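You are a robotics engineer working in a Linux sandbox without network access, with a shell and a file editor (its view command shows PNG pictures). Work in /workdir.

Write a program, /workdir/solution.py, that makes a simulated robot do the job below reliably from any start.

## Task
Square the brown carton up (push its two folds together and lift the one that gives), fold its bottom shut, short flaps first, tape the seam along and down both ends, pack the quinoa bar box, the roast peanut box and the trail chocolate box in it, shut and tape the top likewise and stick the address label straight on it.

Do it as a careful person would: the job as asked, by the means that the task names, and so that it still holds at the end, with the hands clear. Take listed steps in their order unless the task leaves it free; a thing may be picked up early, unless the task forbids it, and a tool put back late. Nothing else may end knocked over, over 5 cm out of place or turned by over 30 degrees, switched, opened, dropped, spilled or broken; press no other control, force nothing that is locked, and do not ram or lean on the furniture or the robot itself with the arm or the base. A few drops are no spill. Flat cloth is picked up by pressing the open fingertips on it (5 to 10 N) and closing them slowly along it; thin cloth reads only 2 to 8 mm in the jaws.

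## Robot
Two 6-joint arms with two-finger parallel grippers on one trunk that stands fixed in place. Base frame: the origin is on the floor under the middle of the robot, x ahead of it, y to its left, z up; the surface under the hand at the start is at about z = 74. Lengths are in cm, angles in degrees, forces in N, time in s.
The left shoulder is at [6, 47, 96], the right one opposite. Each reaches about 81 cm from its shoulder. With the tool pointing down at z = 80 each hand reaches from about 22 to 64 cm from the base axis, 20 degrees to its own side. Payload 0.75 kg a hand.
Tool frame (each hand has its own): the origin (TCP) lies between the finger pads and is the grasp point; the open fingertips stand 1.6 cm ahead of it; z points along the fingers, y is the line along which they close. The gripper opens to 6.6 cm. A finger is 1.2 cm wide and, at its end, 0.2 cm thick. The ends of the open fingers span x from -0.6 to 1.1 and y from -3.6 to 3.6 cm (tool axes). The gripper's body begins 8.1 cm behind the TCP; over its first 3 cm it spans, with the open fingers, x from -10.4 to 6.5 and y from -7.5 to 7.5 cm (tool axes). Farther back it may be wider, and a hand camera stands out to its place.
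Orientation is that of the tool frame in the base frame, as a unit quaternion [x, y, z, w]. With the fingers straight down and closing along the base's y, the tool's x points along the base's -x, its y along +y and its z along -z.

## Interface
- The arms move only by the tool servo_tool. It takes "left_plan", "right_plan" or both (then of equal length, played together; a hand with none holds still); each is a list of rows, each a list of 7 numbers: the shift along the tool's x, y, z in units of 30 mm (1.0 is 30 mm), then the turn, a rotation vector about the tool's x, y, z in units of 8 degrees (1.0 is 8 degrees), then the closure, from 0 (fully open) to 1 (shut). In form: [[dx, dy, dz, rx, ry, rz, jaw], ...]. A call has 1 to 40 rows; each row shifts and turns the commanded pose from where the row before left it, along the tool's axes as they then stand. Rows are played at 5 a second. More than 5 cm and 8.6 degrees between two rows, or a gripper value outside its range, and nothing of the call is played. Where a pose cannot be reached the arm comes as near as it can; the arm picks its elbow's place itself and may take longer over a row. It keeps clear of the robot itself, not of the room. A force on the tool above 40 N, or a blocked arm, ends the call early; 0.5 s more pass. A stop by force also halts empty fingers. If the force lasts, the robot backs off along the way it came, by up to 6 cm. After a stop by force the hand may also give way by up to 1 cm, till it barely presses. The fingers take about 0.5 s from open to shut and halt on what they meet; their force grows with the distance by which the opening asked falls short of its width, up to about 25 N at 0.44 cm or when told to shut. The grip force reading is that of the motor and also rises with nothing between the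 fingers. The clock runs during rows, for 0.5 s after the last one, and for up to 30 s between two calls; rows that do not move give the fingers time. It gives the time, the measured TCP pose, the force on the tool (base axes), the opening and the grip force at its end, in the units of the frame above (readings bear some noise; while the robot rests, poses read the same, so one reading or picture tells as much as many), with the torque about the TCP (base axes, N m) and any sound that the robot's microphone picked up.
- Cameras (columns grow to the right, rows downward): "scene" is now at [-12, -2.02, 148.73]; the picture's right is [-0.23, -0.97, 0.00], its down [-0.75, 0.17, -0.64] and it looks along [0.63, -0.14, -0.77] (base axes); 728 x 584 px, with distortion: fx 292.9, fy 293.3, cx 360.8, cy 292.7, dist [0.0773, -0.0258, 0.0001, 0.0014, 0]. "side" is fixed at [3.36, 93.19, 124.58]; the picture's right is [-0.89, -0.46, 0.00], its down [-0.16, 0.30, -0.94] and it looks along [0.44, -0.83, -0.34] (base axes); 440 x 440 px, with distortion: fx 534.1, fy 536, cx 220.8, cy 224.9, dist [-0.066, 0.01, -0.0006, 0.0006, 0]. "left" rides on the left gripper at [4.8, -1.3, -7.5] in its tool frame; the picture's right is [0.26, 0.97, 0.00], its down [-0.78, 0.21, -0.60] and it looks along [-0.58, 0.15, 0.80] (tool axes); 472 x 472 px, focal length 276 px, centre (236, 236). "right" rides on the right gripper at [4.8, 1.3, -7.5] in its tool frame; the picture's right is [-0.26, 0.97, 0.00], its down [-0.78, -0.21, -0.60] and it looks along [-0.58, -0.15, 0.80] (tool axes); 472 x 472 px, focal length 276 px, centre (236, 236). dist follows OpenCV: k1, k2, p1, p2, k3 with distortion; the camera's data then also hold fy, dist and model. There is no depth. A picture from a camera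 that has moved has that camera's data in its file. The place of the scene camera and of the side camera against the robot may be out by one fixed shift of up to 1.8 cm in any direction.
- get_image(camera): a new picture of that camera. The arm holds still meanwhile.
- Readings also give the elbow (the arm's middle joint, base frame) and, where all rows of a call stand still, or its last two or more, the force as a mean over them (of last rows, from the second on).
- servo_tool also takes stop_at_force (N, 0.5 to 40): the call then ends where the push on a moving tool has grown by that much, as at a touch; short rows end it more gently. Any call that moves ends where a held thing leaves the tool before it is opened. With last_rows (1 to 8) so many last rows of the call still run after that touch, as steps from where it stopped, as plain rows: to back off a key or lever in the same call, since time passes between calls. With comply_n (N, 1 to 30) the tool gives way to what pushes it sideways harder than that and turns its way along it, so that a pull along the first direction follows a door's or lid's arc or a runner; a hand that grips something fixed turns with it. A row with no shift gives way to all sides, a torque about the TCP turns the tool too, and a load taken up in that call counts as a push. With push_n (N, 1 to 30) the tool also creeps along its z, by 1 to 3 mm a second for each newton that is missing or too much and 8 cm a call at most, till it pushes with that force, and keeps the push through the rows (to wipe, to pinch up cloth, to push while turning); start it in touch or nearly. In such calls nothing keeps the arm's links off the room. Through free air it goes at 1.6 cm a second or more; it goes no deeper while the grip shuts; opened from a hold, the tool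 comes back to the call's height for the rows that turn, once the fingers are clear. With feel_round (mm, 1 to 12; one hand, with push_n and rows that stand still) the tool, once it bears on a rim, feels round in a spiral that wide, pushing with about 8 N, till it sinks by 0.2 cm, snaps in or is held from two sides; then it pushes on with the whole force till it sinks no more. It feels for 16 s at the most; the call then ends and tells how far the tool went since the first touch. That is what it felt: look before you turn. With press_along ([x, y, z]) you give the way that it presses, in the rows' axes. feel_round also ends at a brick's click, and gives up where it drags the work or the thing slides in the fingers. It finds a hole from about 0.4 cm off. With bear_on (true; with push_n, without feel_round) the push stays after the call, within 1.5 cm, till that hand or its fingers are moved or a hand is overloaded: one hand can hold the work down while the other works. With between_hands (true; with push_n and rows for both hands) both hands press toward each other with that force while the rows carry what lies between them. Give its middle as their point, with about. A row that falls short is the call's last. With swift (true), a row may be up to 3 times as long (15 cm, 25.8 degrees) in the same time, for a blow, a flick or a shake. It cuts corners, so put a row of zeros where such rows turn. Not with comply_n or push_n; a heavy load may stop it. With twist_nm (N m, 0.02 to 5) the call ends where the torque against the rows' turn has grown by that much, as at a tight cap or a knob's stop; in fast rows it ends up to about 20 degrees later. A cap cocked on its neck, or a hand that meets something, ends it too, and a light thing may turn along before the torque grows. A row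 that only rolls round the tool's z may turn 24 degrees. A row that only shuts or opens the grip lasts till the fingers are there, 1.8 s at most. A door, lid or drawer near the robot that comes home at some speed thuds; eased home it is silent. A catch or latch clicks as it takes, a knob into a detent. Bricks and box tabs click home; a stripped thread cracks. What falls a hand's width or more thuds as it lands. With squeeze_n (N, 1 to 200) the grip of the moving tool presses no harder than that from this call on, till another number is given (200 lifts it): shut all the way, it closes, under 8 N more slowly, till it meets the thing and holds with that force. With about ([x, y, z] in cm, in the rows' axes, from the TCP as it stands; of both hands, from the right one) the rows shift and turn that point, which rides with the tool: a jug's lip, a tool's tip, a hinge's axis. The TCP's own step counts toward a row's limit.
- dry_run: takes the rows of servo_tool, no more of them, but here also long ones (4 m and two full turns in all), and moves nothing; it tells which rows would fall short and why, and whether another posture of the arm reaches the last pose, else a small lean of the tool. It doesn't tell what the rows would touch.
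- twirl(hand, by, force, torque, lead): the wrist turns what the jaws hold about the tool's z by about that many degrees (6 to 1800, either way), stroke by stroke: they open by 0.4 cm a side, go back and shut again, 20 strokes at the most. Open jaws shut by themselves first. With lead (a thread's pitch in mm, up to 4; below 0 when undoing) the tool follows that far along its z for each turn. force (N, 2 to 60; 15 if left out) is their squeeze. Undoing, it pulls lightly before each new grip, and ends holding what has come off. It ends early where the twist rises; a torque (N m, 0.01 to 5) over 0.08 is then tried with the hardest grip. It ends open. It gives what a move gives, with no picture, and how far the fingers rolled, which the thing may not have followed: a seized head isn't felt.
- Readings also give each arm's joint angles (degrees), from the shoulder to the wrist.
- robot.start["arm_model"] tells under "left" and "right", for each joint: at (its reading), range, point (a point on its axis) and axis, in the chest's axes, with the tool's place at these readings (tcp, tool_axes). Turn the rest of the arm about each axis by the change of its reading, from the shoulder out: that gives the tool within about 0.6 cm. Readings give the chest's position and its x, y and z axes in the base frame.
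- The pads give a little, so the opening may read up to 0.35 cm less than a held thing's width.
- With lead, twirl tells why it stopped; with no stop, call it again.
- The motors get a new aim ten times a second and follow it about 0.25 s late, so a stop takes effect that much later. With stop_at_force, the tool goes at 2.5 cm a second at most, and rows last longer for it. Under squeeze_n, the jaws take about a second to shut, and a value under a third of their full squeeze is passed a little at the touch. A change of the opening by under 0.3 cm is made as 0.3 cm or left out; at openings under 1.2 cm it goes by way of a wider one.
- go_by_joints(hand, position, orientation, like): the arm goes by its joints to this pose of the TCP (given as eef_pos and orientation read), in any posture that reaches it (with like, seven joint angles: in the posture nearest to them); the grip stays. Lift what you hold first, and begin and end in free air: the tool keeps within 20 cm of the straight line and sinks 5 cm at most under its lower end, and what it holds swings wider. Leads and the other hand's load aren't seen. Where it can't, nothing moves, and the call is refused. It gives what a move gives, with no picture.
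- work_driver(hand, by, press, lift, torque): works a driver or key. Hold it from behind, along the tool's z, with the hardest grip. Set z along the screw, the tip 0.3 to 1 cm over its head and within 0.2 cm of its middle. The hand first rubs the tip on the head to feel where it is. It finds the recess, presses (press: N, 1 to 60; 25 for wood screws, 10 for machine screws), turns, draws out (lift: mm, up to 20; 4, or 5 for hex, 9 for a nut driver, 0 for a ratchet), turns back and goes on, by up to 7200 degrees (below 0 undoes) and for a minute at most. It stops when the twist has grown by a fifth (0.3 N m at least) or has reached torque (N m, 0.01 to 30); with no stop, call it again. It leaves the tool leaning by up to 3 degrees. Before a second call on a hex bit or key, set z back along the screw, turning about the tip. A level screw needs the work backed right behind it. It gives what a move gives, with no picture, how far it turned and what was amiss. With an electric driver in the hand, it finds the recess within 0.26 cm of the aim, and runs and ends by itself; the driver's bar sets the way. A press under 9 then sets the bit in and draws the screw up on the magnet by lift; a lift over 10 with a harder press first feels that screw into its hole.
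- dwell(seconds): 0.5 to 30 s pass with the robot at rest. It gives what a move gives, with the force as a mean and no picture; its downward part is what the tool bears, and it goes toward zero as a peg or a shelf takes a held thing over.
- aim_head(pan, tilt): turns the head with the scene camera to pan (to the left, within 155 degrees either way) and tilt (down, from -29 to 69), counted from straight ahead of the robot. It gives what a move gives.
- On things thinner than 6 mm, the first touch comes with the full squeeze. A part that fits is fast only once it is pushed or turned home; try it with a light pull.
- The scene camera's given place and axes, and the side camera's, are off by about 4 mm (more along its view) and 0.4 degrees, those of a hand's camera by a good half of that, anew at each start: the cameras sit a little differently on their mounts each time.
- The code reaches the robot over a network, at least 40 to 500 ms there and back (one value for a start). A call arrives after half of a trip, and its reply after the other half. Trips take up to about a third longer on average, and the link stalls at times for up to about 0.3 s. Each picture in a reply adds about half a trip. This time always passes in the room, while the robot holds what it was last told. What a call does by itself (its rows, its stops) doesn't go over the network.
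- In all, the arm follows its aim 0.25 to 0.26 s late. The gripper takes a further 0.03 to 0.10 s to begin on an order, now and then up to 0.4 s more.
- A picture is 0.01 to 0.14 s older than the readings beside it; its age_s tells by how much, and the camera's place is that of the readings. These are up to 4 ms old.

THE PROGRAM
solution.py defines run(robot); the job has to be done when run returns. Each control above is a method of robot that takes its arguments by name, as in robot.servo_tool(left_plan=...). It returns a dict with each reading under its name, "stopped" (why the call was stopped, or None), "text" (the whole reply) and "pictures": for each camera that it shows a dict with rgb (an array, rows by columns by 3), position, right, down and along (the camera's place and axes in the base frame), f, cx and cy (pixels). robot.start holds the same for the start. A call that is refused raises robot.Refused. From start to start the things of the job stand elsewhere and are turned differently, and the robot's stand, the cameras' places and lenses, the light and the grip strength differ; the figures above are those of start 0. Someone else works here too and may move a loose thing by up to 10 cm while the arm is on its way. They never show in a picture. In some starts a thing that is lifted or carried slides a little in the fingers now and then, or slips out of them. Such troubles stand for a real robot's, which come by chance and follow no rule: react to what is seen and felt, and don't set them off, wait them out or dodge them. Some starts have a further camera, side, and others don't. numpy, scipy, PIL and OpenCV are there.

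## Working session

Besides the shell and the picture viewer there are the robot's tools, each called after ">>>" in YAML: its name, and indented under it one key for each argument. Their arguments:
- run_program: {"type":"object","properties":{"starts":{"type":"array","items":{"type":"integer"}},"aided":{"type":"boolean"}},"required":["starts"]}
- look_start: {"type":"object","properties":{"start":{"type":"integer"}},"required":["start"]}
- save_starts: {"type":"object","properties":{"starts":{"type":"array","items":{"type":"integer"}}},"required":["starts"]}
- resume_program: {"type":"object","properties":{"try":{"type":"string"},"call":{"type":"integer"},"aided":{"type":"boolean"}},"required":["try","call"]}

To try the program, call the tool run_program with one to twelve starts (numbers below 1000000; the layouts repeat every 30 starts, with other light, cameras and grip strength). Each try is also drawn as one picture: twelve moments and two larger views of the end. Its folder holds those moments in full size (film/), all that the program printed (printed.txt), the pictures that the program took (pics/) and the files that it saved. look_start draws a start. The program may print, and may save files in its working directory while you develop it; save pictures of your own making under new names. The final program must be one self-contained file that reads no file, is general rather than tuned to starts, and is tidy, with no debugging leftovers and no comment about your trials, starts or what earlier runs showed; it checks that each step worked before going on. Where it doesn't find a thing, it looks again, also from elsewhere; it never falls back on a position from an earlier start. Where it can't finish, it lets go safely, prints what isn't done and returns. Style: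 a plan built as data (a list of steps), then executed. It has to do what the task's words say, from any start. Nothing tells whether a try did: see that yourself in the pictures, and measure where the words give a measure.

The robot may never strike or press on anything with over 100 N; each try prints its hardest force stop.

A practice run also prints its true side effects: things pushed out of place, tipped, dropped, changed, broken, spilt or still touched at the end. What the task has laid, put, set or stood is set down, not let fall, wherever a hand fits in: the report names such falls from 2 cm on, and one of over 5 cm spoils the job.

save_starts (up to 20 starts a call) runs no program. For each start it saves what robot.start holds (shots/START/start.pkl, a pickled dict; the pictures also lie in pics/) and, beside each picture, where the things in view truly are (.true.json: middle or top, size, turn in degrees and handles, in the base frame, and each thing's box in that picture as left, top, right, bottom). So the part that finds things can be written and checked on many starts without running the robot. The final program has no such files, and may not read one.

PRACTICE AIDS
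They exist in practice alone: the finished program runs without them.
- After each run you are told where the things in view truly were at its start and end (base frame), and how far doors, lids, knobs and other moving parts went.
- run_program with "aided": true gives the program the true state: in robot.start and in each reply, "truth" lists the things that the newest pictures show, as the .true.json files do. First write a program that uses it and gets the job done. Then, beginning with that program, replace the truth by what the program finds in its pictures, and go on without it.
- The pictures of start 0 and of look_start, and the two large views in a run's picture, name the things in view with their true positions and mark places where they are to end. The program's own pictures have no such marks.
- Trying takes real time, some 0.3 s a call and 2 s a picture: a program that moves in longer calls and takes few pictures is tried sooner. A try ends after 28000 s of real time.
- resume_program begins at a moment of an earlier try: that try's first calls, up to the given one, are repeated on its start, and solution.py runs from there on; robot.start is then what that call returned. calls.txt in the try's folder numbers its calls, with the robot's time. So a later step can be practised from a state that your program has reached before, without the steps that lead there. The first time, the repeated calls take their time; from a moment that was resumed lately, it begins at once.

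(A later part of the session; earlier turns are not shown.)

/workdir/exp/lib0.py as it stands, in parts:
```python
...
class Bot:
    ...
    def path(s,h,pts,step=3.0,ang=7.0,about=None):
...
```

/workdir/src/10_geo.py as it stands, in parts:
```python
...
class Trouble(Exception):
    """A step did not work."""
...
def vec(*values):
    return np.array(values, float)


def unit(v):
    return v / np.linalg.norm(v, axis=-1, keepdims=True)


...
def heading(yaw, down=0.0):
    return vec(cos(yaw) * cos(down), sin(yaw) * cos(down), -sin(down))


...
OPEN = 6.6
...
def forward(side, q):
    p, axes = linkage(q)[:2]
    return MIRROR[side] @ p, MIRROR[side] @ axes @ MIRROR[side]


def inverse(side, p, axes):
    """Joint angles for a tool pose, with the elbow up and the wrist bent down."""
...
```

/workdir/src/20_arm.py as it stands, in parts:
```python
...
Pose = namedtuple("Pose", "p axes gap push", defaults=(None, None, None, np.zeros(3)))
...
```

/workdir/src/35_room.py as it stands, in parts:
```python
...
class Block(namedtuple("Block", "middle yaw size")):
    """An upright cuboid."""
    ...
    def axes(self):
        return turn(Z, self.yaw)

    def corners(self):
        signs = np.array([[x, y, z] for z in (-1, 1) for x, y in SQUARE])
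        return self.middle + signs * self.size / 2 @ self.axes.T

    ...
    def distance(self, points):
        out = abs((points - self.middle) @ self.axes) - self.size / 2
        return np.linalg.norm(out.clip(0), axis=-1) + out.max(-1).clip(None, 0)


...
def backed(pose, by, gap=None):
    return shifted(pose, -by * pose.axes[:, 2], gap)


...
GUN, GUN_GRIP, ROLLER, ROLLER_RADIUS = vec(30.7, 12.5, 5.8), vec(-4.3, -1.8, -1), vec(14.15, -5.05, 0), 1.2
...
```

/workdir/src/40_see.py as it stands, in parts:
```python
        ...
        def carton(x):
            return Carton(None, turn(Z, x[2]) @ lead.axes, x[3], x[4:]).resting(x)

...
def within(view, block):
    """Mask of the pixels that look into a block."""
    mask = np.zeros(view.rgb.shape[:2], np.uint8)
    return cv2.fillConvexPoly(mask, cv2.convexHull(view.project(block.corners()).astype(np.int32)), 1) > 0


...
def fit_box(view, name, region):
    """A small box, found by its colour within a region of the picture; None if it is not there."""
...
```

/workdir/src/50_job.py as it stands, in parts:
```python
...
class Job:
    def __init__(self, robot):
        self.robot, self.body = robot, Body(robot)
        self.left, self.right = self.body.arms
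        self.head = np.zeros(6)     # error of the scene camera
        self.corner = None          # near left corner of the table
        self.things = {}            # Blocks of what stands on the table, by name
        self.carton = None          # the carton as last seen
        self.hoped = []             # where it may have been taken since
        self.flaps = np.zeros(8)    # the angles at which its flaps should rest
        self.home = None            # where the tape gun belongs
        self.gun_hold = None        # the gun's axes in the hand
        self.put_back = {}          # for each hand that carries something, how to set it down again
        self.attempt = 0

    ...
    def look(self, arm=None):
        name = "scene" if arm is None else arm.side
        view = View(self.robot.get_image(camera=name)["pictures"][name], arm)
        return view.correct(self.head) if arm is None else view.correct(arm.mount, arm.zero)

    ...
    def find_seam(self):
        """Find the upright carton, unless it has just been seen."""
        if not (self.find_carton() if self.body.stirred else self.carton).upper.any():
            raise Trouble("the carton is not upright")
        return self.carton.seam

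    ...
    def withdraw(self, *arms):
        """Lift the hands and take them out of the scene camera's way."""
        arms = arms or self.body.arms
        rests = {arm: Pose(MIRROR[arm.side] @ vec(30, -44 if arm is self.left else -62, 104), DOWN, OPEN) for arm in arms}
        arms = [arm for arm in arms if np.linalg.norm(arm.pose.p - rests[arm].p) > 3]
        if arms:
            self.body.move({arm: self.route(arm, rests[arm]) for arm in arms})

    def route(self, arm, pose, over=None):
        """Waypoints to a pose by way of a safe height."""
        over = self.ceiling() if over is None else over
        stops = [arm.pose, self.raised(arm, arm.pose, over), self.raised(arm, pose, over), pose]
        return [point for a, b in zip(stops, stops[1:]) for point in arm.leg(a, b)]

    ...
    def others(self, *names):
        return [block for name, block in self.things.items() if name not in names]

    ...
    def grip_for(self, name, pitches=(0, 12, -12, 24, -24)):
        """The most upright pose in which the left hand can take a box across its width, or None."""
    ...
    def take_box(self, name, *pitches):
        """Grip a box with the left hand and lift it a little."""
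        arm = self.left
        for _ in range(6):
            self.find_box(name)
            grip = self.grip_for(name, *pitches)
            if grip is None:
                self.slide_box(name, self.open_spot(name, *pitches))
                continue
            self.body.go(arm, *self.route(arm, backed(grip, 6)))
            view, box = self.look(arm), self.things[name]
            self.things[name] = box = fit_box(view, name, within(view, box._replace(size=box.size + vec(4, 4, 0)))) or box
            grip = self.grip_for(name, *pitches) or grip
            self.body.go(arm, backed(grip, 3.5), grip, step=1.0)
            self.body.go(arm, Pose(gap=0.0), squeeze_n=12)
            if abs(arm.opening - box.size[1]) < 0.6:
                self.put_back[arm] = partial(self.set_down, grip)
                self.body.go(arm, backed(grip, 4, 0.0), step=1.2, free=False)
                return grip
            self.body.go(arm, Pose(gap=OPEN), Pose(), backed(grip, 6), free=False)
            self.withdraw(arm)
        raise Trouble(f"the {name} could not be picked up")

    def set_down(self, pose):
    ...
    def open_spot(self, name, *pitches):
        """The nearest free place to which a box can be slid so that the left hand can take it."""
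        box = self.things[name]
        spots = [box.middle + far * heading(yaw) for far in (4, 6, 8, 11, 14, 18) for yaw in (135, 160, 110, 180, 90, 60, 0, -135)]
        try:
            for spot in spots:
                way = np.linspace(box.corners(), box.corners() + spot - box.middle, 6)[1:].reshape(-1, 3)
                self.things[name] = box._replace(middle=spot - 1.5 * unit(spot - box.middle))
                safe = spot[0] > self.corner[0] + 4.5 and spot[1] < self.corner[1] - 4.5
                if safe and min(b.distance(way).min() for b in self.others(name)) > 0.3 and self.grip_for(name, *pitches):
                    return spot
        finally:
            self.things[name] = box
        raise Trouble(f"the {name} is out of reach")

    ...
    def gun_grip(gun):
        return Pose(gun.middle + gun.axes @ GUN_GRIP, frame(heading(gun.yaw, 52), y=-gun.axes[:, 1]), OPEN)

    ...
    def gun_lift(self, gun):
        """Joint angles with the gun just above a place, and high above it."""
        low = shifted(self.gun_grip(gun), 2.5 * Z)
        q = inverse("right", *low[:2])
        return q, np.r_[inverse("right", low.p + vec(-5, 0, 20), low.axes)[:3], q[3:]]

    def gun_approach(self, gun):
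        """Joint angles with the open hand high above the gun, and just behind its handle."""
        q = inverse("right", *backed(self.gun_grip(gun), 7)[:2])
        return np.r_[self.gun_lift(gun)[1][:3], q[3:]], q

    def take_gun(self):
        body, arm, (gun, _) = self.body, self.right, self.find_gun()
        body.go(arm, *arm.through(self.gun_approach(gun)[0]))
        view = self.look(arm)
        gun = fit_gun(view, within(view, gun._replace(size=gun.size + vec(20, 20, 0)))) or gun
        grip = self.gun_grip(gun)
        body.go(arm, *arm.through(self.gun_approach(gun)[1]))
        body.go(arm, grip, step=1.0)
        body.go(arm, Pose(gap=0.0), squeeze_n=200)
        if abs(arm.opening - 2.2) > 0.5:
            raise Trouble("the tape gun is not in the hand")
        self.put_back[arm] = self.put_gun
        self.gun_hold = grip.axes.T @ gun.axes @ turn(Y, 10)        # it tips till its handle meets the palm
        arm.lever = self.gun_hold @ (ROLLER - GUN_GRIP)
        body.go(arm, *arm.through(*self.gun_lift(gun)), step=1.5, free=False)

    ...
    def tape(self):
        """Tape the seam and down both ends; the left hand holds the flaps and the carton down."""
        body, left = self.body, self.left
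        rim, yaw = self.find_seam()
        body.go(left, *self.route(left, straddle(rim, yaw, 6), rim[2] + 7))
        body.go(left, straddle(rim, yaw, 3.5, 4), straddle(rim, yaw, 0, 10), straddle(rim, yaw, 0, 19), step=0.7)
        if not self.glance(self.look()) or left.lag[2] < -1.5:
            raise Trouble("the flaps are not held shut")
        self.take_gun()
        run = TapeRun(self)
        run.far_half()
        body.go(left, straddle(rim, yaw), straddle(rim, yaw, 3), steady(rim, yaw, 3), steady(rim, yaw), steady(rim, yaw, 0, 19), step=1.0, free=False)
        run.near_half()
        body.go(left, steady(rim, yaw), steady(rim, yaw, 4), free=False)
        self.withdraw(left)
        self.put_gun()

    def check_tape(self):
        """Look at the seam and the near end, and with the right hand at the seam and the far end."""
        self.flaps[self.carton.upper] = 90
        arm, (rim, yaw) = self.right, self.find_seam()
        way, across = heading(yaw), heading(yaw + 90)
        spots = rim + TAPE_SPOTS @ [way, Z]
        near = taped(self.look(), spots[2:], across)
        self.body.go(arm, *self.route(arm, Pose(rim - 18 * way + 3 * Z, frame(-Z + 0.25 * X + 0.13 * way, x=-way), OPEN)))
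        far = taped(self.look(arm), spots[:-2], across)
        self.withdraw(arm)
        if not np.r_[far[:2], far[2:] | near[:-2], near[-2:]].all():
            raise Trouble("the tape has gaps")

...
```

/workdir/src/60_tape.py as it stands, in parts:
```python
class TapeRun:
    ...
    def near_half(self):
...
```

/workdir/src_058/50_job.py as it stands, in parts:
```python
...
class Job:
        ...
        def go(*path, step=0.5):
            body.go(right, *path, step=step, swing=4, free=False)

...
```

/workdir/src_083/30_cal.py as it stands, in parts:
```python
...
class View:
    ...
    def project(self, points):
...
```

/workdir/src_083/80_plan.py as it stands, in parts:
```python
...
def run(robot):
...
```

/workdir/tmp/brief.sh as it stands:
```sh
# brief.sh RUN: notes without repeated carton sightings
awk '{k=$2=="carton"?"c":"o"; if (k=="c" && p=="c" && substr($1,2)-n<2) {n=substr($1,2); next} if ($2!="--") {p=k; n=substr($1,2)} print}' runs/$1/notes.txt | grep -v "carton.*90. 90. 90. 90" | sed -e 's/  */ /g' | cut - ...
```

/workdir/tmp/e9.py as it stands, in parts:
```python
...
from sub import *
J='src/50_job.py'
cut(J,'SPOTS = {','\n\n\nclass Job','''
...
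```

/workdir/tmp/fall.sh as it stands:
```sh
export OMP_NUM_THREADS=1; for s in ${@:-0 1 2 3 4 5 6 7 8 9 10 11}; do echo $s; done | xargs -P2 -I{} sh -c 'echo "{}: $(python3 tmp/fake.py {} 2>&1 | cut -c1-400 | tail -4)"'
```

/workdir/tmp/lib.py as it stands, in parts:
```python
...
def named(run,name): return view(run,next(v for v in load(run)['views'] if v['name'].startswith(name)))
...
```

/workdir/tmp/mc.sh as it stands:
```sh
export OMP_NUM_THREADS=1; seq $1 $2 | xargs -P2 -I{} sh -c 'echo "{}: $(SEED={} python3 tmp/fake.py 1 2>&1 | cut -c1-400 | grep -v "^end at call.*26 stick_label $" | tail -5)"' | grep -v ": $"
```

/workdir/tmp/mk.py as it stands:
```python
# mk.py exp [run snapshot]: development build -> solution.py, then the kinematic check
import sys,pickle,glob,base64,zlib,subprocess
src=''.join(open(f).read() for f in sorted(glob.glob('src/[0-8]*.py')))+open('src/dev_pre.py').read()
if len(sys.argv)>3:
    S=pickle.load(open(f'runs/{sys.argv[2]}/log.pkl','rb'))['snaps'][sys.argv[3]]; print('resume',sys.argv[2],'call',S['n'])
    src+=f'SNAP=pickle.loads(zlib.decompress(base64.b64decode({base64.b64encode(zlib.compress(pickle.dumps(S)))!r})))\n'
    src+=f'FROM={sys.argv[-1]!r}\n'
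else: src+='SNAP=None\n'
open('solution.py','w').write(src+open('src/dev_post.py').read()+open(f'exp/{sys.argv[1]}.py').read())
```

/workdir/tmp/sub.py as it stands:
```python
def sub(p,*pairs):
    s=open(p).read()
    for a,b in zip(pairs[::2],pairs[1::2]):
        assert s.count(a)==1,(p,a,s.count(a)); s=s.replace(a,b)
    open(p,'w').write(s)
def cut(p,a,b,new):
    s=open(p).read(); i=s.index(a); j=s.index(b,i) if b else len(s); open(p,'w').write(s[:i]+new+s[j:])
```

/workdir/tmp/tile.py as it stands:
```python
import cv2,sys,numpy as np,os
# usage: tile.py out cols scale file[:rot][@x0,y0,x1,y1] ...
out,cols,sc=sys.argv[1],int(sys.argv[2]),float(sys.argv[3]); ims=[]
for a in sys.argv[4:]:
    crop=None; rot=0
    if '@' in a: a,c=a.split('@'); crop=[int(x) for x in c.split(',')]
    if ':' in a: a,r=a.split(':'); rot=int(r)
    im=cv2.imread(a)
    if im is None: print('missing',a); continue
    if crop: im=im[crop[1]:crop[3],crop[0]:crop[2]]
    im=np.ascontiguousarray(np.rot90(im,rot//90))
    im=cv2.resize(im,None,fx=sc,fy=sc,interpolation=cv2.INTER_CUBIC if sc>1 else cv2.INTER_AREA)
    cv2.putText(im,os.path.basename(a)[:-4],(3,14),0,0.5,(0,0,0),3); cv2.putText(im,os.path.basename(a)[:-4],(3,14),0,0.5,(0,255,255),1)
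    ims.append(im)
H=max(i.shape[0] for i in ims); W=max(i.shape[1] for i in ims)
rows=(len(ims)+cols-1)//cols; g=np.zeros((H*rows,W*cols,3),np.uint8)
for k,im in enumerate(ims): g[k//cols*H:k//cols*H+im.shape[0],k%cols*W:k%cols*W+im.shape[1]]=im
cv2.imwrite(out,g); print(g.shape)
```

```bash
cd /workdir && python3 - <<'E'
import sys
sys.path.insert(0,'tmp')
from sub import *
sub('src/50_job.py',
'''        self.put_back = {}          # for each''','''        self.fresh_tape = False     # whether tape has been laid and not yet checked
        self.put_back = {}          # for each''',
'''        body, left = self.body, self.left
        rim, yaw = self.find_seam()
        body.go(left, *self.route(left, straddle''','''        if self.fresh_tape:
            return
        body, left, (rim, yaw) = self.body, self.left, self.find_seam()
        body.go(left, *self.route(left, straddle''',
'''        run.near_half()
''','''        run.near_half()
        self.flaps[self.carton.upper], self.fresh_tape = 90, True
''',
'''        self.flaps[self.carton.upper] = 90
        arm, (rim, yaw) = self.right, self.find_seam()
''','''        self.fresh_tape = False
        arm, (rim, yaw) = self.right, self.find_seam()
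''',
'''        return q, np.r_[inverse("right", low.p + vec(-5, 0, 20), low.axes)[:3], q[3:]]''',
'''        high = vec(min(low.p[0] - 5, self.corner[0] + 19), low.p[1], low.p[2] + 20)
        return q, np.r_[inverse("right", high, low.axes)[:3], q[3:]]''',
'''            view, box = self.look(arm), self.things[name]
            self.things[name] = box = fit_box(view, name, within(view, box._replace(size=box.size + vec(4, 4, 0)))) or box
            grip = self.grip_for(name, *pitches) or grip
            self.body.go(arm, backed(grip, 3.5), grip, step=1.0)
            self.body.go(arm, Pose(gap=0.0), squeeze_n=12)
            if abs(arm.opening - box.size[1]) < 0.6:
                self.put_back[arm] = partial(self.set_down, grip)
                self.body.go(arm, backed(grip, 4, 0.0), step=1.2, free=False)
                return grip
            self.body.go(arm, Pose(gap=OPEN), Pose(), backed(grip, 6), free=False)
            self.withdraw(arm)
''','''            view, box = self.look(arm), self.things[name]
            self.things[name] = box = fit_box(view, name, within(view, box._replace(size=box.size + vec(4, 4, 0)))) or box
            grip = self.grip_for(name, *pitches) or grip
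            if np.linalg.norm((grip.p - box.middle)[:2]) < 1.5:
                self.body.go(arm, backed(grip, 6), backed(grip, 3.5), grip, step=1.0)
                self.body.go(arm, Pose(gap=0.0), squeeze_n=12)
                if abs(arm.opening - box.size[1]) < 0.6:
                    self.put_back[arm] = partial(self.set_down, grip)
                    self.body.go(arm, backed(grip, 4, 0.0), step=1.2, free=False)
                    return grip
                self.body.go(arm, Pose(gap=OPEN), Pose(), backed(grip, 6), free=False)
            self.withdraw(arm)
''')
cut('src/50_job.py','        spots = [box.middle + far * heading(yaw)','        raise Trouble(f"the {name} is out of reach")','''        ways = [far * heading(yaw) for far in (4, 6, 8, 11, 14, 18) for yaw in (135, 160, 110, 180, 90, 60, 0, -135)]

        def handy(spot):
            self.things[name] = box._replace(middle=spot)
            grip, self.things[name] = self.grip_for(name, *pitches), box
            return grip is not None

        for shortfalls, way in product(((0, 1.5), (0.7,)), ways):
            spot, swept = box.middle + way, np.linspace(box.corners(), box.corners() + way, 6)[1:].reshape(-1, 3)
            safe = spot[0] > self.corner[0] + 4 and spot[1] < self.corner[1] - 3.5 and min(b.distance(swept).min() for b in self.others(name)) > 0.3
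            if safe and all(handy(spot - short * unit(way)) for short in shortfalls):
                return spot
''')
E
sed -n '/def open_spot/,/def set_aside/p' src/50_job.py; sh tmp/fall.sh 2>&1 | tail -20; sh tmp/mc.sh 30 45 2>&1 | cut -c1-250 | tail -30
```

```text
    def open_spot(self, name, *pitches):
        """The nearest free place to which a box can be slid so that the left hand can take it."""
        box = self.things[name]
        ways = [far * heading(yaw) for far in (4, 6, 8, 11, 14, 18) for yaw in (135, 160, 110, 180, 90, 60, 0, -135)]

        def handy(spot):
            self.things[name] = box._replace(middle=spot)
            grip, self.things[name] = self.grip_for(name, *pitches), box
            return grip is not None

        for shortfalls, way in product(((0, 1.5), (0.7,)), ways):
            spot, swept = box.middle + way, np.linspace(box.corners(), box.corners() + way, 6)[1:].reshape(-1, 3)
            safe = spot[0] > self.corner[0] + 4 and spot[1] < self.corner[1] - 3.5 and min(b.distance(swept).min() for b in self.others(name)) > 0.3
            if safe and all(handy(spot - short * unit(way)) for short in shortfalls):
                return spot
        raise Trouble(f"the {name} is out of reach")

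    def set_aside(self, name, ahead, inset):
0: end at call 516 26 stick_label 
1: end at call 520 26 stick_label 
2: end at call 517 26 stick_label 
3: end at call 514 26 stick_label 
4: end at call 514 26 stick_label 
5: end at call 522 26 stick_label 
6: end at call 522 26 stick_label 
7: end at call 515 26 stick_label 
8: end at call 509 26 stick_label 
9: end at call 519 26 stick_label 
10: end at call 517 26 stick_label 
11: end at call 512 26 stick_label 
31: #92 4 set_aside TROUBLE the right arm cannot reach that far
GAVE UP move the trail chocolate box out of the way the right arm cannot reach that far
end at call 97 4 set_aside 
[33.1 24.9 74. ] (array([ 52.9, -37.2,  74.6]), 98, (array([ 54.3, -71.9,  76.9]), np.float64(12.801484351614633)), (array([55. , -3.6, 75.5]), -100.54848055002365)) 'slide_box', ''), ('go', ''), ('move', '')] L lag[0. 0. 0.] F[-1. -0.  0.] R lag[0. 
37: SLIDE roast peanut box (array([37.8, 20.7, 76. ]), -90) [41.8 20.7 76. ] Block(middle=array([40.3,  0. , 82.9]), yaw=-9.404095069258492, size=array([22.9, 21.8, 17.9])) (array([67.3, -6.1, 77.8]), -21.608771529554957)
40: SLIDE roast peanut box (array([37.8, 20.8, 76. ]), -90) [45.8 20.8 76. ] Block(middle=array([40.6,  0.6, 82.9]), yaw=-5.288432217026276, size=array([23.9, 21.8, 17.9])) (array([63.6, -5.5, 77.8]), -25.750080332718753)
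44: end at call 520 26 stick_label {('14 turn_over', 'right', 'platform'): 0.8}
```

```bash
cd /workdir && for r in runs/0[0-2]* runs/07* runs/08*; do echo $(basename $r) $(stat -c %y $r/film.png | cut -c12-19) $(wc -l < $r/calls.txt); done | tr '\n' ';'; python3 - <<'E'
import sys
sys.path.insert(0,'/workdir/tmp')
from lib import *
job=Job.__new__(Job)
for cx,g in ((32.5,Block(vec(67.2,-66.6,76.9),1,GUN)),(27,Block(vec(58,-70,76.9),14,GUN)),(27,Block(vec(51,-50,76.9),15,GUN))):
    job.corner=vec(cx,25,74); p,A=forward('right',job.gun_approach(g)[0]); o=p+A@vec(4.8,1.3,-7.5); C=A@np.array([[-0.26,0.97,0],[-0.78,-0.21,-0.6],[-0.58,-0.15,0.8]]).T
    P=(g.middle+np.array([(-15,-1.8,1),(3.45,0.9,2.9)])@g.axes.T-o)@C; print('\n',p,A[:,2],(P[:,:2]/P[:,2:]*276+236).round())
v=named('083_start13','254r'); g=Block(vec(67.2,-66.6,76.9),1,GUN); print(v.project(g.middle+np.array([(-15,-1.8,1),(3.45,0.9,2.9)])@g.axes.T))
E
```

```text
003_start3 00:00:00 30;004_start3 00:00:00 63;004_start4 00:00:00 63;005_start3 00:00:00 44;006_start3 00:00:00 65;007_start3 00:00:00 43;008_start3 00:00:00 26;009_start3 00:00:00 53;010_start3 00:00:00 45;011_start3 00:00:00 67;012_start3 00:00:00 73;013_start3 00:00:00 67;014_start3 00:00:00 62;015_start3 00:00:00 66;016_start3 00:00:00 72;017_start3 00:00:00 72;018_start3 00:00:00 75;019_start3 00:00:00 80;020_start3 00:00:00 93;021_start0 00:00:00 98;021_start1 00:00:00 98;021_start3 00:00:00 98;022_start3 00:00:00 102;023_start3 00:00:00 114;024_start3 00:00:00 124;025_start3 00:00:00 115;026_start3 00:00:00 127;027_start3 00:00:00 138;028_start3 00:00:00 138;029_start3 00:00:00 165;070_start0 00:00:00 350;071_start0 00:00:00 605;072_start0 00:00:00 438;073_start3 00:00:00 541;074_start3 00:00:00 125;075_start3 00:00:00 284;076_start1 00:00:00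 843;077_start1 00:00:00 237;078_start1 00:00:00 614;079_start5 00:00:00 130;080_start6 00:00:00 153;081_start6 00:00:00 645;082_start12 00:00:00 220;083_start13 00:00:00 323;084_start13 00:00:00 392;085_start13 00:00:00 348;086_start13 00:00:00 333;087_start13 00:00:00 744;
 [ 55.4 -72.1 103. ] [ 0.8 -0.2 -0.6] [[224. 338.]
 [168. 196.]]

 [ 50.1 -77.4 102.3] [ 0.8 -0.1 -0.6] [[189. 350.]
 [133. 194.]]

 [ 49.3 -55.1 107.6] [ 0.9  0.  -0.3] [[190. 512.]
 [155. 318.]]
[[237.7 437.1]
 [188.8 269.5]]
```

View /workdir/runs/083_start13/254r.png

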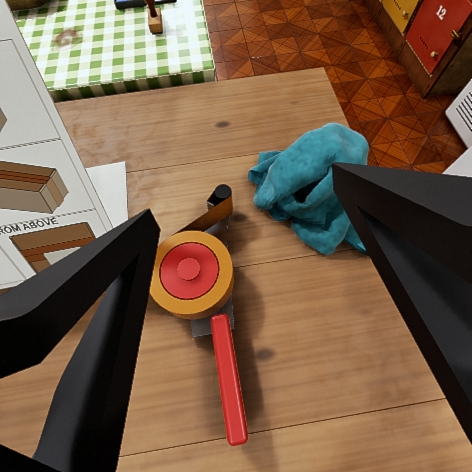

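```bash
cd /workdir && python3 - <<'E'
import sys
sys.path.insert(0,'tmp')
from sub import *
sub('src/50_job.py',
'''        q = inverse("right", *backed(self.gun_grip(gun), 7)[:2])
        return np.r_[self.gun_lift(gun)[1][:3], q[3:]], q
''','''        grip = self.gun_grip(gun)
        q = inverse("right", *backed(grip, 7)[:2])
        return np.r_[inverse("right", grip.p + vec(-5, 0, 22.5), grip.axes)[:3], q[3:]], q
''')
E
sh tmp/fall.sh 2>&1 | tail -20 | grep -v "26 stick_label $"; python3 tmp/mk.py diag
```

```text
(no output)
```

>>> run_program:
  starts: [14,15]

```text
start 14: the program ran to its end; ended at 1490 s after 530 calls; force stops 0; side effects: none; picture: runs/088_start14/film.png
truly, at the start (base frame, cm): brown carton middle [46.2, -15.7, 74.2], turned -94.0 degrees; quinoa bar box middle [39.5, 0.9, 75.9], turned -10.0 degrees; brown carton inside top [41.8, -15.4, 81.8], turned -94.0 degrees; roast peanut box middle [41.4, 10.2, 76.0], turned -7.0 degrees; trail chocolate box middle [52.6, 5.7, 75.5], turned -97.0 degrees; address label middle [60.6, 7.7, 81.5], turned -89.0 degrees; brown carton front bottom flap middle [37.4, -15.1, 74.2], turned to 0.0 degrees (shut 90.0, open 0.0); brown carton left bottom flap middle [38.0, -11.6, 74.8], turned to 0.0 degrees (shut 90.0, open 0.0); brown carton back bottom flap middle [36.4, -30.1, 75.1], turned to 0.0 degrees (shut 90.0, open 0.0); brown carton left wall middle [46.5, -12.2, 74.8], turned to 2.0 degrees (shut 90.0, open 0.0); brown carton back wall middle [45.2, -30.6, 75.1], turned to 178.0 degrees (shut 90.0, open 0.0); brown carton left top flap middle [54.9, -12.8, 74.8], turned to 0.0 degrees (shut 90.0, open 0.0); brown carton front top flap middle [55.1,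 -16.3, 74.2], turned to 0.0 degrees (shut 90.0, open 0.0); brown carton back top flap middle [54.1, -31.2, 75.1], turned to 0.0 degrees (shut 90.0, open 0.0); label feeder middle [63.2, 7.8, 77.7], turned -89.0 degrees
truly, at the end (base frame, cm): quinoa bar box middle [39.3, -10.9, 76.5], turned -135.0 degrees; brown carton inside top [42.3, -12.2, 74.8], turned -43.0 degrees; roast peanut box middle [43.6, -14.8, 76.6], turned -137.0 degrees; trail chocolate box middle [42.5, -12.9, 80.0], turned -135.0 degrees; address label middle [43.8, -9.2, 84.5], turned -132.0 degrees; red tape gun middle [56.1, -54.4, 76.9], turned 22.0 degrees
truly, parts that move: brown carton front bottom flap turns from 90 (shut) to 0 (open) degrees: 0 at the start, -19.4 to 90.3 on the way, 90 at the end; brown carton left bottom flap turns from 90 (shut) to 0 (open) degrees: 0 at the start, 0 to 139.9 on the way, 89.7 at the end; brown carton back bottom flap turns from 90 (shut) to 0 (open) degrees: 0 at the start, -21.6 to 90.3 on the way, 90 at the end; brown carton left wall turns from 90 (shut) to 0 (open) degrees: 2 at the start, 2 to 135 on the way, 92.2 at the end; brown carton back wall turns from 90 (shut) to 0 (open) degrees: 178 at the start, 45 to 178 on the way, 87.8 at the end; brown carton left top flap turns from 90 (shut) to 0 (open) degrees: 0 at the start, 0 to 143.3 on the way, 90 at the end; brown carton front top flap turns from 90 (shut) to 0 (open) degrees: 0 at the start, -15.6 to 90.3 on the way, 90.3 at the end; brown carton back top flap turns from 90 (shut) to 0 (open) degrees: 0 at the start, -70.7 to 90.3 on the way, 90.2 at the end
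end at call 530 26 stick_label

start 15: the program ran to its end; ended at 1520 s after 563 calls; force stops 0; side effects: none; picture: runs/088_start15/film.png
truly, at the start (base frame, cm): brown carton middle [47.9, -19.3, 74.2], turned -83.0 degrees; quinoa bar box middle [42.7, 3.3, 75.9], turned -16.0 degrees; brown carton inside top [43.5, -19.8, 81.8], turned -83.0 degrees; roast peanut box middle [41.4, 11.8, 76.0], turned 8.0 degrees; trail chocolate box middle [53.2, 6.2, 75.5], turned -73.0 degrees; address label middle [62.7, 6.5, 81.5], turned -84.0 degrees; brown carton left bottom flap middle [39.0, -16.9, 74.8], turned to 0.0 degrees (shut 90.0, open 0.0); brown carton front bottom flap middle [39.1, -20.4, 74.2], turned to 0.0 degrees (shut 90.0, open 0.0); brown carton left wall middle [47.5, -15.8, 74.8], turned to 2.0 degrees (shut 90.0, open 0.0); brown carton back bottom flap middle [41.0, -35.3, 75.1], turned to 0.0 degrees (shut 90.0, open 0.0); brown carton left top flap middle [55.9, -14.7, 74.8], turned to 0.0 degrees (shut 90.0, open 0.0); brown carton right bottom flap middle [41.9, -38.7, 74.4], turned to -0.0 degrees (shut 90.0, open 0.0); brown carton back wall middle [49.8, -34.1, 75.1], turned to 178.0 degrees (shut 90.0, open 0.0); label feeder middle [65.3, 6.8, 77.7], turned -84.0 degrees; brown carton front top flap middle [56.7, -18.1, 74.2], turned to 0.0 degrees (shut 90.0, open 0.0)
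truly, at the end (base frame, cm): brown carton middle [47.0, -6.5, 79.2], turned -41.0 degrees; quinoa bar box middle [39.1, -11.7, 76.5], turned -132.0 degrees; brown carton inside top [42.0, -12.3, 74.8], turned -41.0 degrees; roast peanut box middle [43.6, -14.9, 76.7], turned -133.0 degrees; trail chocolate box middle [41.8, -13.4, 80.0], turned -132.0 degrees; address label middle [43.9, -9.9, 84.5], turned -131.0 degrees; red tape gun middle [55.1, -53.4, 76.9], turned 9.0 degrees
truly, parts that move: brown carton left bottom flap turns from 90 (shut) to 0 (open) degrees: 0 at the start, 0 to 142.8 on the way, 89.7 at the end; brown carton front bottom flap turns from 90 (shut) to 0 (open) degrees: 0 at the start, -19 to 90.3 on the way, 90 at the end; brown carton left wall turns from 90 (shut) to 0 (open) degrees: 2 at the start, 2 to 135 on the way, 90.7 at the end; brown carton back bottom flap turns from 90 (shut) to 0 (open) degrees: 0 at the start, -20.5 to 90.3 on the way, 90 at the end; brown carton left top flap turns from 90 (shut) to 0 (open) degrees: 0 at the start, 0 to 139.1 on the way, 90 at the end; brown carton right bottom flap turns from 90 (shut) to 0 (open) degrees: -0 at the start, -0 to 142.4 on the way, 89.7 at the end; brown carton back wall turns from 90 (shut) to 0 (open) degrees: 178 at the start, 45 to 178 on the way, 89.3 at the end; brown carton front top flap turns from 90 (shut) to 0 (open) degrees: 0 at the start, -15.7 to 90.3 on the way, 90.3 at the end
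#533 26 stick_label TROUBLE the label is not on the carton
#541 26 stick_label TROUBLE the left arm cannot reach that far
#549 26 stick_label TROUBLE the left arm cannot reach that far
#557 26 stick_label TROUBLE the left arm cannot reach that far
GAVE UP stick the address label on the left arm cannot reach that far
end at call 563 26 stick_label
```

```bash
cd /workdir; for r in 088_start14 088_start15; do sh tmp/brief.sh $r 130 | grep -v "roller\|gauge" | grep -v "^#[0-9]* --" | tail -52 | sed -e 's/carton //' | tr '\n' ';'; echo; done; ls runs/088_start15 | tail -22 | tr '\n' ' '; python3 tmp/tile.py tmp/a.png 2 4 runs/088_start14/530s.png@220,190,420,370 runs/088_start15/533s.png@220,190,420,370
```

```text
#27 cal (3493, 4013);#31 [ 46.6 -23.2 74.5] yaw -94 wall 1 q 0.52 [] ;#78 [ 46.7 -23.2 74.5] yaw -94 wall 1 q 0.52 [] ;#87 [ 41.8 -20.6 74.6] yaw -91 wall 2 q 0.53 [] ;#93 hold L lag[-0.4 0. -0. ] F[-1. 7. 10.] R lag[-0.5 0.1 -0.5] F[ 1. -5. 2.] ;#98 [ 41.5 -18.2 77.5] yaw -92 wall 25 q 0.53 [] ;#102 hold L lag[-0.4 -0.2 -0.3] F[-2. 9. 2.] R lag[-0.4 0.5 -0.1] F[-5. -6. 19.] ;#106 hold L lag[ 0.1 -0. 0.2] F[ 5. -2. -2.] R lag[-0.4 0.1 -0.2] F[-3. -4. 8.] ;#110 [42.1 -9.6 81.8] yaw -92 wall 92 q 0.52 [] ;#120 [39.9 2.3 86.5] yaw 173 wall 90 q 0.48 [ 2. 4. -2. 3.] ;#125 hold L lag[ 0.2 0.3 -0.2] F[ 4. -4. -0.] R lag[ 0.2 -0.3 0.1] F[ 4. 6. -1.] ;#131 [40.4 2. 86.5] yaw 172 wall 86 q 0.50 [-10. -12. -3. 0.] ;#139 [44.7 -8.5 86.5] yaw 92 wall 88 q 0.56 [-10. -10. 8. -2.] ;#151 hold L lag[-0.2 -0.2 0.2] F[-2. 0. 2.] R lag[0.2 0.2 0.2] F[-3. -1. 4.] ;#155 [44.7 -8.4 86.5] yaw 91 wall 90 q 0.66 [-11. -10. 6. 56.] ;#167 hold L lag[ 0.3 0.4 -0.1] F[-4. 1. 4.] R lag[-0.1 0.1 0.2] F[-0. -1. 1.] ;#171 [44.4 -8.3 86.5] yaw 93 wall 88 q 0.68 [-11. -10. 58. 54.] ;#182 hold L lag[-0.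 0.2 -0.2] F[-5. 0. 3.] R lag[-0.1 -0.1 -0.3] F[-4. 1. 2.] ;#186 [44.3 -8.2 86.5] yaw 93 wall 89 q 0.70 [-12. -10. 95. 89.] ;#194 [ 42.4 -12.3 86.5] yaw 138 wall 88 q 0.61 [ -6. -10. 24. 89.] ;#217 hold L lag[ 0.1 0.2 -0.4] F[-2. 0. 15.] R lag[-0.1 -0.1 -0. ] F[0. 0. 6.] ;#221 [ 42.6 -11.8 86.5] yaw 137 wall 88 q 0.62 [ 54. 52. -32. 90.] ;#276 taped [1 1 1 1 1 1 1 1 1 1 1 1 1];#278 taped [1 1 1 1 1 1 1 1 1 1 1 1 1];#286 [45. -8.2 85.5] yaw -101 wall 89 q 0.43 [] ;#294 [39.8 2.6 79.4] yaw -7 wall 89 q 0.45 [ 5. 4. 4. -3.] ;#299 hold L lag[0.1 0.1 0.1] F[ 4. -4. -1.] R lag[-0.1 0. -0.2] F[1. 1. 3.] ;#305 [39.9 2.6 79.4] yaw -8 wall 88 q 0.55 [ -0. -38. 4. -3.] ;#319 [39.9 2.6 79.4] yaw -8 wall 88 q 0.53 [ -1. -38. 4. -3.] ;#333 [39.8 2.6 79.4] yaw -8 wall 88 q 0.53 [ -1. -38. 4. -3.] ;#347 [39.8 2.6 79.4] yaw -8 wall 88 q 0.51 [ -1. -38. 4. -3.] ;#352 hold L lag[-0. -0.1 0.1] F[-4. 5. 1.] R lag[-0. 0.2 0. ] F[-4. -6. -2.] ;#358 [39.8 2.8 79.4] yaw -7 wall 90 q 0.47 [-1. 90. 3. -3.] ;#366 [44.4 -8.2 79.4] yaw -88 wall 90 q 0.50 [-24. -10. 0. -2.] ;#378 hold L lag[ 0.1 -0.1 0.4] F[-0. 2. -3.] R lag[ 0.4 -0.3 -0.1] F[-4. 1. 5.] ;#382 [44.4 -8.1 79.4] yaw -89 wall 89 q 0.56 [-26. -10. 52. -0.] ;#394 hold L lag[ 0.1 0.2 -0.1] F[-3. 0. 6.] R lag[0.1 0. 0.2] F[ 0. -0. -2.] ;#398 [44.6 -8. 79.4] yaw -90 wall 88 q 0.63 [-24. 35. 52. 55.] ;#409 hold L lag[ 0.1 -0. -0. ] F[-4. 0. 4.] R lag[-0. -0.3 -0.4] F[-4. 3. 6.] ;#413 [44.6 -8. 79.4] yaw -90 wall 88 q 0.65 [-24. 36. 87. 93.] ;#421 [ 42.4 -12.2 79.4] yaw -43 wall 90 q 0.61 [-2. -8. 82. 28.] ;#444 hold L lag[-0.1 -0.1 -0.1] F[ 3. -3. 14.] R lag[0.1 0.2 0.2] F[-0. -1. 3.] ;#448 [ 42.4 -11.8 79.4] yaw -42 wall 93 q 0.68 [ 54. 55. 93. -14.] ;#504 taped [1 1 1 1 1 1 1 1 1 1 1 1 1];#506 taped [1 1 1 1 1 1 1 1 1 1 1 1 1];
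#27 cal (4638, 5126);#31 [ 49.5 -26.3 74.5] yaw -82 wall 1 q 0.57 [] ;#78 [ 49.5 -26.2 74.5] yaw -82 wall 1 q 0.57 [] ;#87 [ 40.7 -20.5 74.5] yaw -88 wall 1 q 0.61 [] ;#93 hold L lag[0.4 0.1 0.1] F[1. 5. 8.] R lag[-0.1 -0.2 -0.3] F[ 1. -4. 1.] ;#98 [ 40.5 -17.8 77.4] yaw -88 wall 24 q 0.55 [] ;#102 hold L lag[-0.3 0. -0.1] F[-2. 6. 2.] R lag[-0.1 0.6 -0.1] F[-4. -7. 18.] ;#106 hold L lag[-0.1 -0.3 0.1] F[ 4. -2. -2.] R lag[ 0. 0.4 -0. ] F[-6. -5. 9.] ;#110 [40. -9.4 81.8] yaw -88 wall 89 q 0.57 [] ;#120 [38.8 2.4 86.5] yaw 172 wall 90 q 0.49 [ 4. 4. -3. 4.] ;#125 hold L lag[0.6 0.7 0. ] F[ 5. -7. 0.] R lag[ 0.5 -0.3 0.1] F[ 3. 6. -1.] ;#131 [38.7 2.1 86.5] yaw 174 wall 87 q 0.50 [-9. 0. -4. 4.] ;#139 [44. -8.5 86.5] yaw 90 wall 88 q 0.61 [ -8. -10. -0. -1.] ;#151 hold L lag[ 0.1 -0. 0.2] F[-2. 1. -1.] R lag[ 0.4 -0.3 0. ] F[-3. -0. 4.] ;#155 [44.1 -8.2 86.5] yaw 90 wall 90 q 0.66 [ -8. -10. 8. 56.] ;#167 hold L lag[0.3 0.2 0.1] F[-3. 2. 4.] R lag[-0. 0.1 0.1] F[ 1. -0. -2.] ;#171 [44. -7.9 86.5] yaw 90 wall 89 q 0.72 [-8. -9. 58. 56.] ;#182 hold L lag[-0.1 0.1 -0.1] F[-5. 1. 3.] R lag[ 0.1 -0.2 -0.1] F[-3. 1. 2.] ;#186 [44. -7.9 86.5] yaw 90 wall 89 q 0.68 [-8. -8. 8. 89.] ;#194 [ 41.9 -12.6 86.5] yaw 138 wall 88 q 0.61 [-6. -9. 20. 92.] ;#217 hold L lag[-0. -0. -0.2] F[ 4. -5. 14.] R lag[ 0. 0.1 -0. ] F[1. 2. 4.] ;#221 [ 42.1 -12.4 86.5] yaw 141 wall 88 q 0.64 [55. 52. 92. 92.] ;#279 taped [1 1 1 1 1 1 1 1 1 1 1 1 1];#281 taped [1 1 1 1 1 1 1 1 1 1 1 1 1];#289 [43.3 -8.3 85.4] yaw -101 wall 90 q 0.48 [] ;#296 [38.9 2.1 79.4] yaw -3 wall 90 q 0.48 [ 5. 3. 6. -4.] ;#301 hold L lag[0.4 0.2 0.2] F[ 4. -6. -2.] R lag[ 0.3 -0.4 -0.1] F[1. 2. 4.] ;#307 [38.9 2.3 79.4] yaw -3 wall 89 q 0.56 [ -7. -38. 6. -4.] ;#321 [38.8 2.3 79.4] yaw -3 wall 89 q 0.55 [ -6. -38. 6. -4.] ;#335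 [38.8 2.3 79.4] yaw -3 wall 89 q 0.54 [ -6. -38. 6. -4.] ;#349 [38.7 2.3 79.4] yaw -3 wall 88 q 0.51 [ 0. -37. 6. -4.] ;#354 hold L lag[-0. 0.1 0.1] F[ 4. -2. 2.] R lag[-0.3 0.1 -0.1] F[-2. -6. -1.] ;#360 [38.7 2.3 79.4] yaw -3 wall 90 q 0.45 [ -8. -11. 6. -3.] ;#368 [44. -8.3 79.4] yaw -88 wall 90 q 0.58 [-26. 2. 0. 6.] ;#380 hold L lag[-0.3 -0.3 0.2] F[ 0. 1. -0.] R lag[ 0.3 -0.3 0.1] F[-2. 2. 5.] ;#384 [43.8 -8. 79.4] yaw -90 wall 89 q 0.62 [-30. 2. 54. 6.] ;#396 hold L lag[ 0.4 0.3 -0.1] F[-3. -1. 6.] R lag[-0.2 0.3 0.1] F[ 1. -0. -1.] ;#400 [44.1 -8. 79.4] yaw -90 wall 89 q 0.61 [-28. -10. 54. 54.] ;#411 hold L lag[-0.1 0.3 -0.2] F[-5. 0. 4.] R lag[-0.1 -0.5 -0.4] F[-3. 3. 7.] ;#415 [44.1 -8. 79.4] yaw -91 wall 89 q 0.63 [-26. -9. 85. 92.] ;#423 [ 41.8 -12.5 79.4] yaw -43 wall 89 q 0.62 [ 0. -8. 84. 29.] ;#446 hold L lag[-0.1 -0.1 0.1] F[ 4. -5. 12.] R lag[-0. 0.1 0.1] F[ 0. -1. 3.] ;#450 [ 41.9 -11.7 79.4] yaw -40 wall 91 q 0.68 [54. 51. 92. 88.] ;#507 taped [1 1 1 1 1 1 1 1 1 1 1 1 1];#509 taped [1 1 1 1 1 1 1 1 1 1 1 1 0];#533 TROUBLE the label is not on the [('dev', 'steps(job, int(FROM) if SNAP else 0)'), ('steps', 't = carry_out(job, action;#541 TROUBLE the left arm cannot reach that far [('carry_out', 'action(job, *arguments)'), ('stick_label', 'body.go(left, *self.ro;#549 TROUBLE the left arm cannot reach that far [('carry_out', 'action(job, *arguments)'), ('stick_label', 'body.go(left, *self.ro;#557 TROUBLE the left arm cannot reach that far [('carry_out', 'action(job, *arguments)'), ('stick_label', 'body.go(left, *self.ro;
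511s.png 512s.png 520s.png 533s.png 534strouble.png 540s.png 541s.png 542strouble.png 548s.png 549s.png 550strouble.png 556s.png 557s.png 558strouble.png calls.txt film film.png log.pkl notes.txt pics printed.txt solution.py (720, 1600, 3)
```

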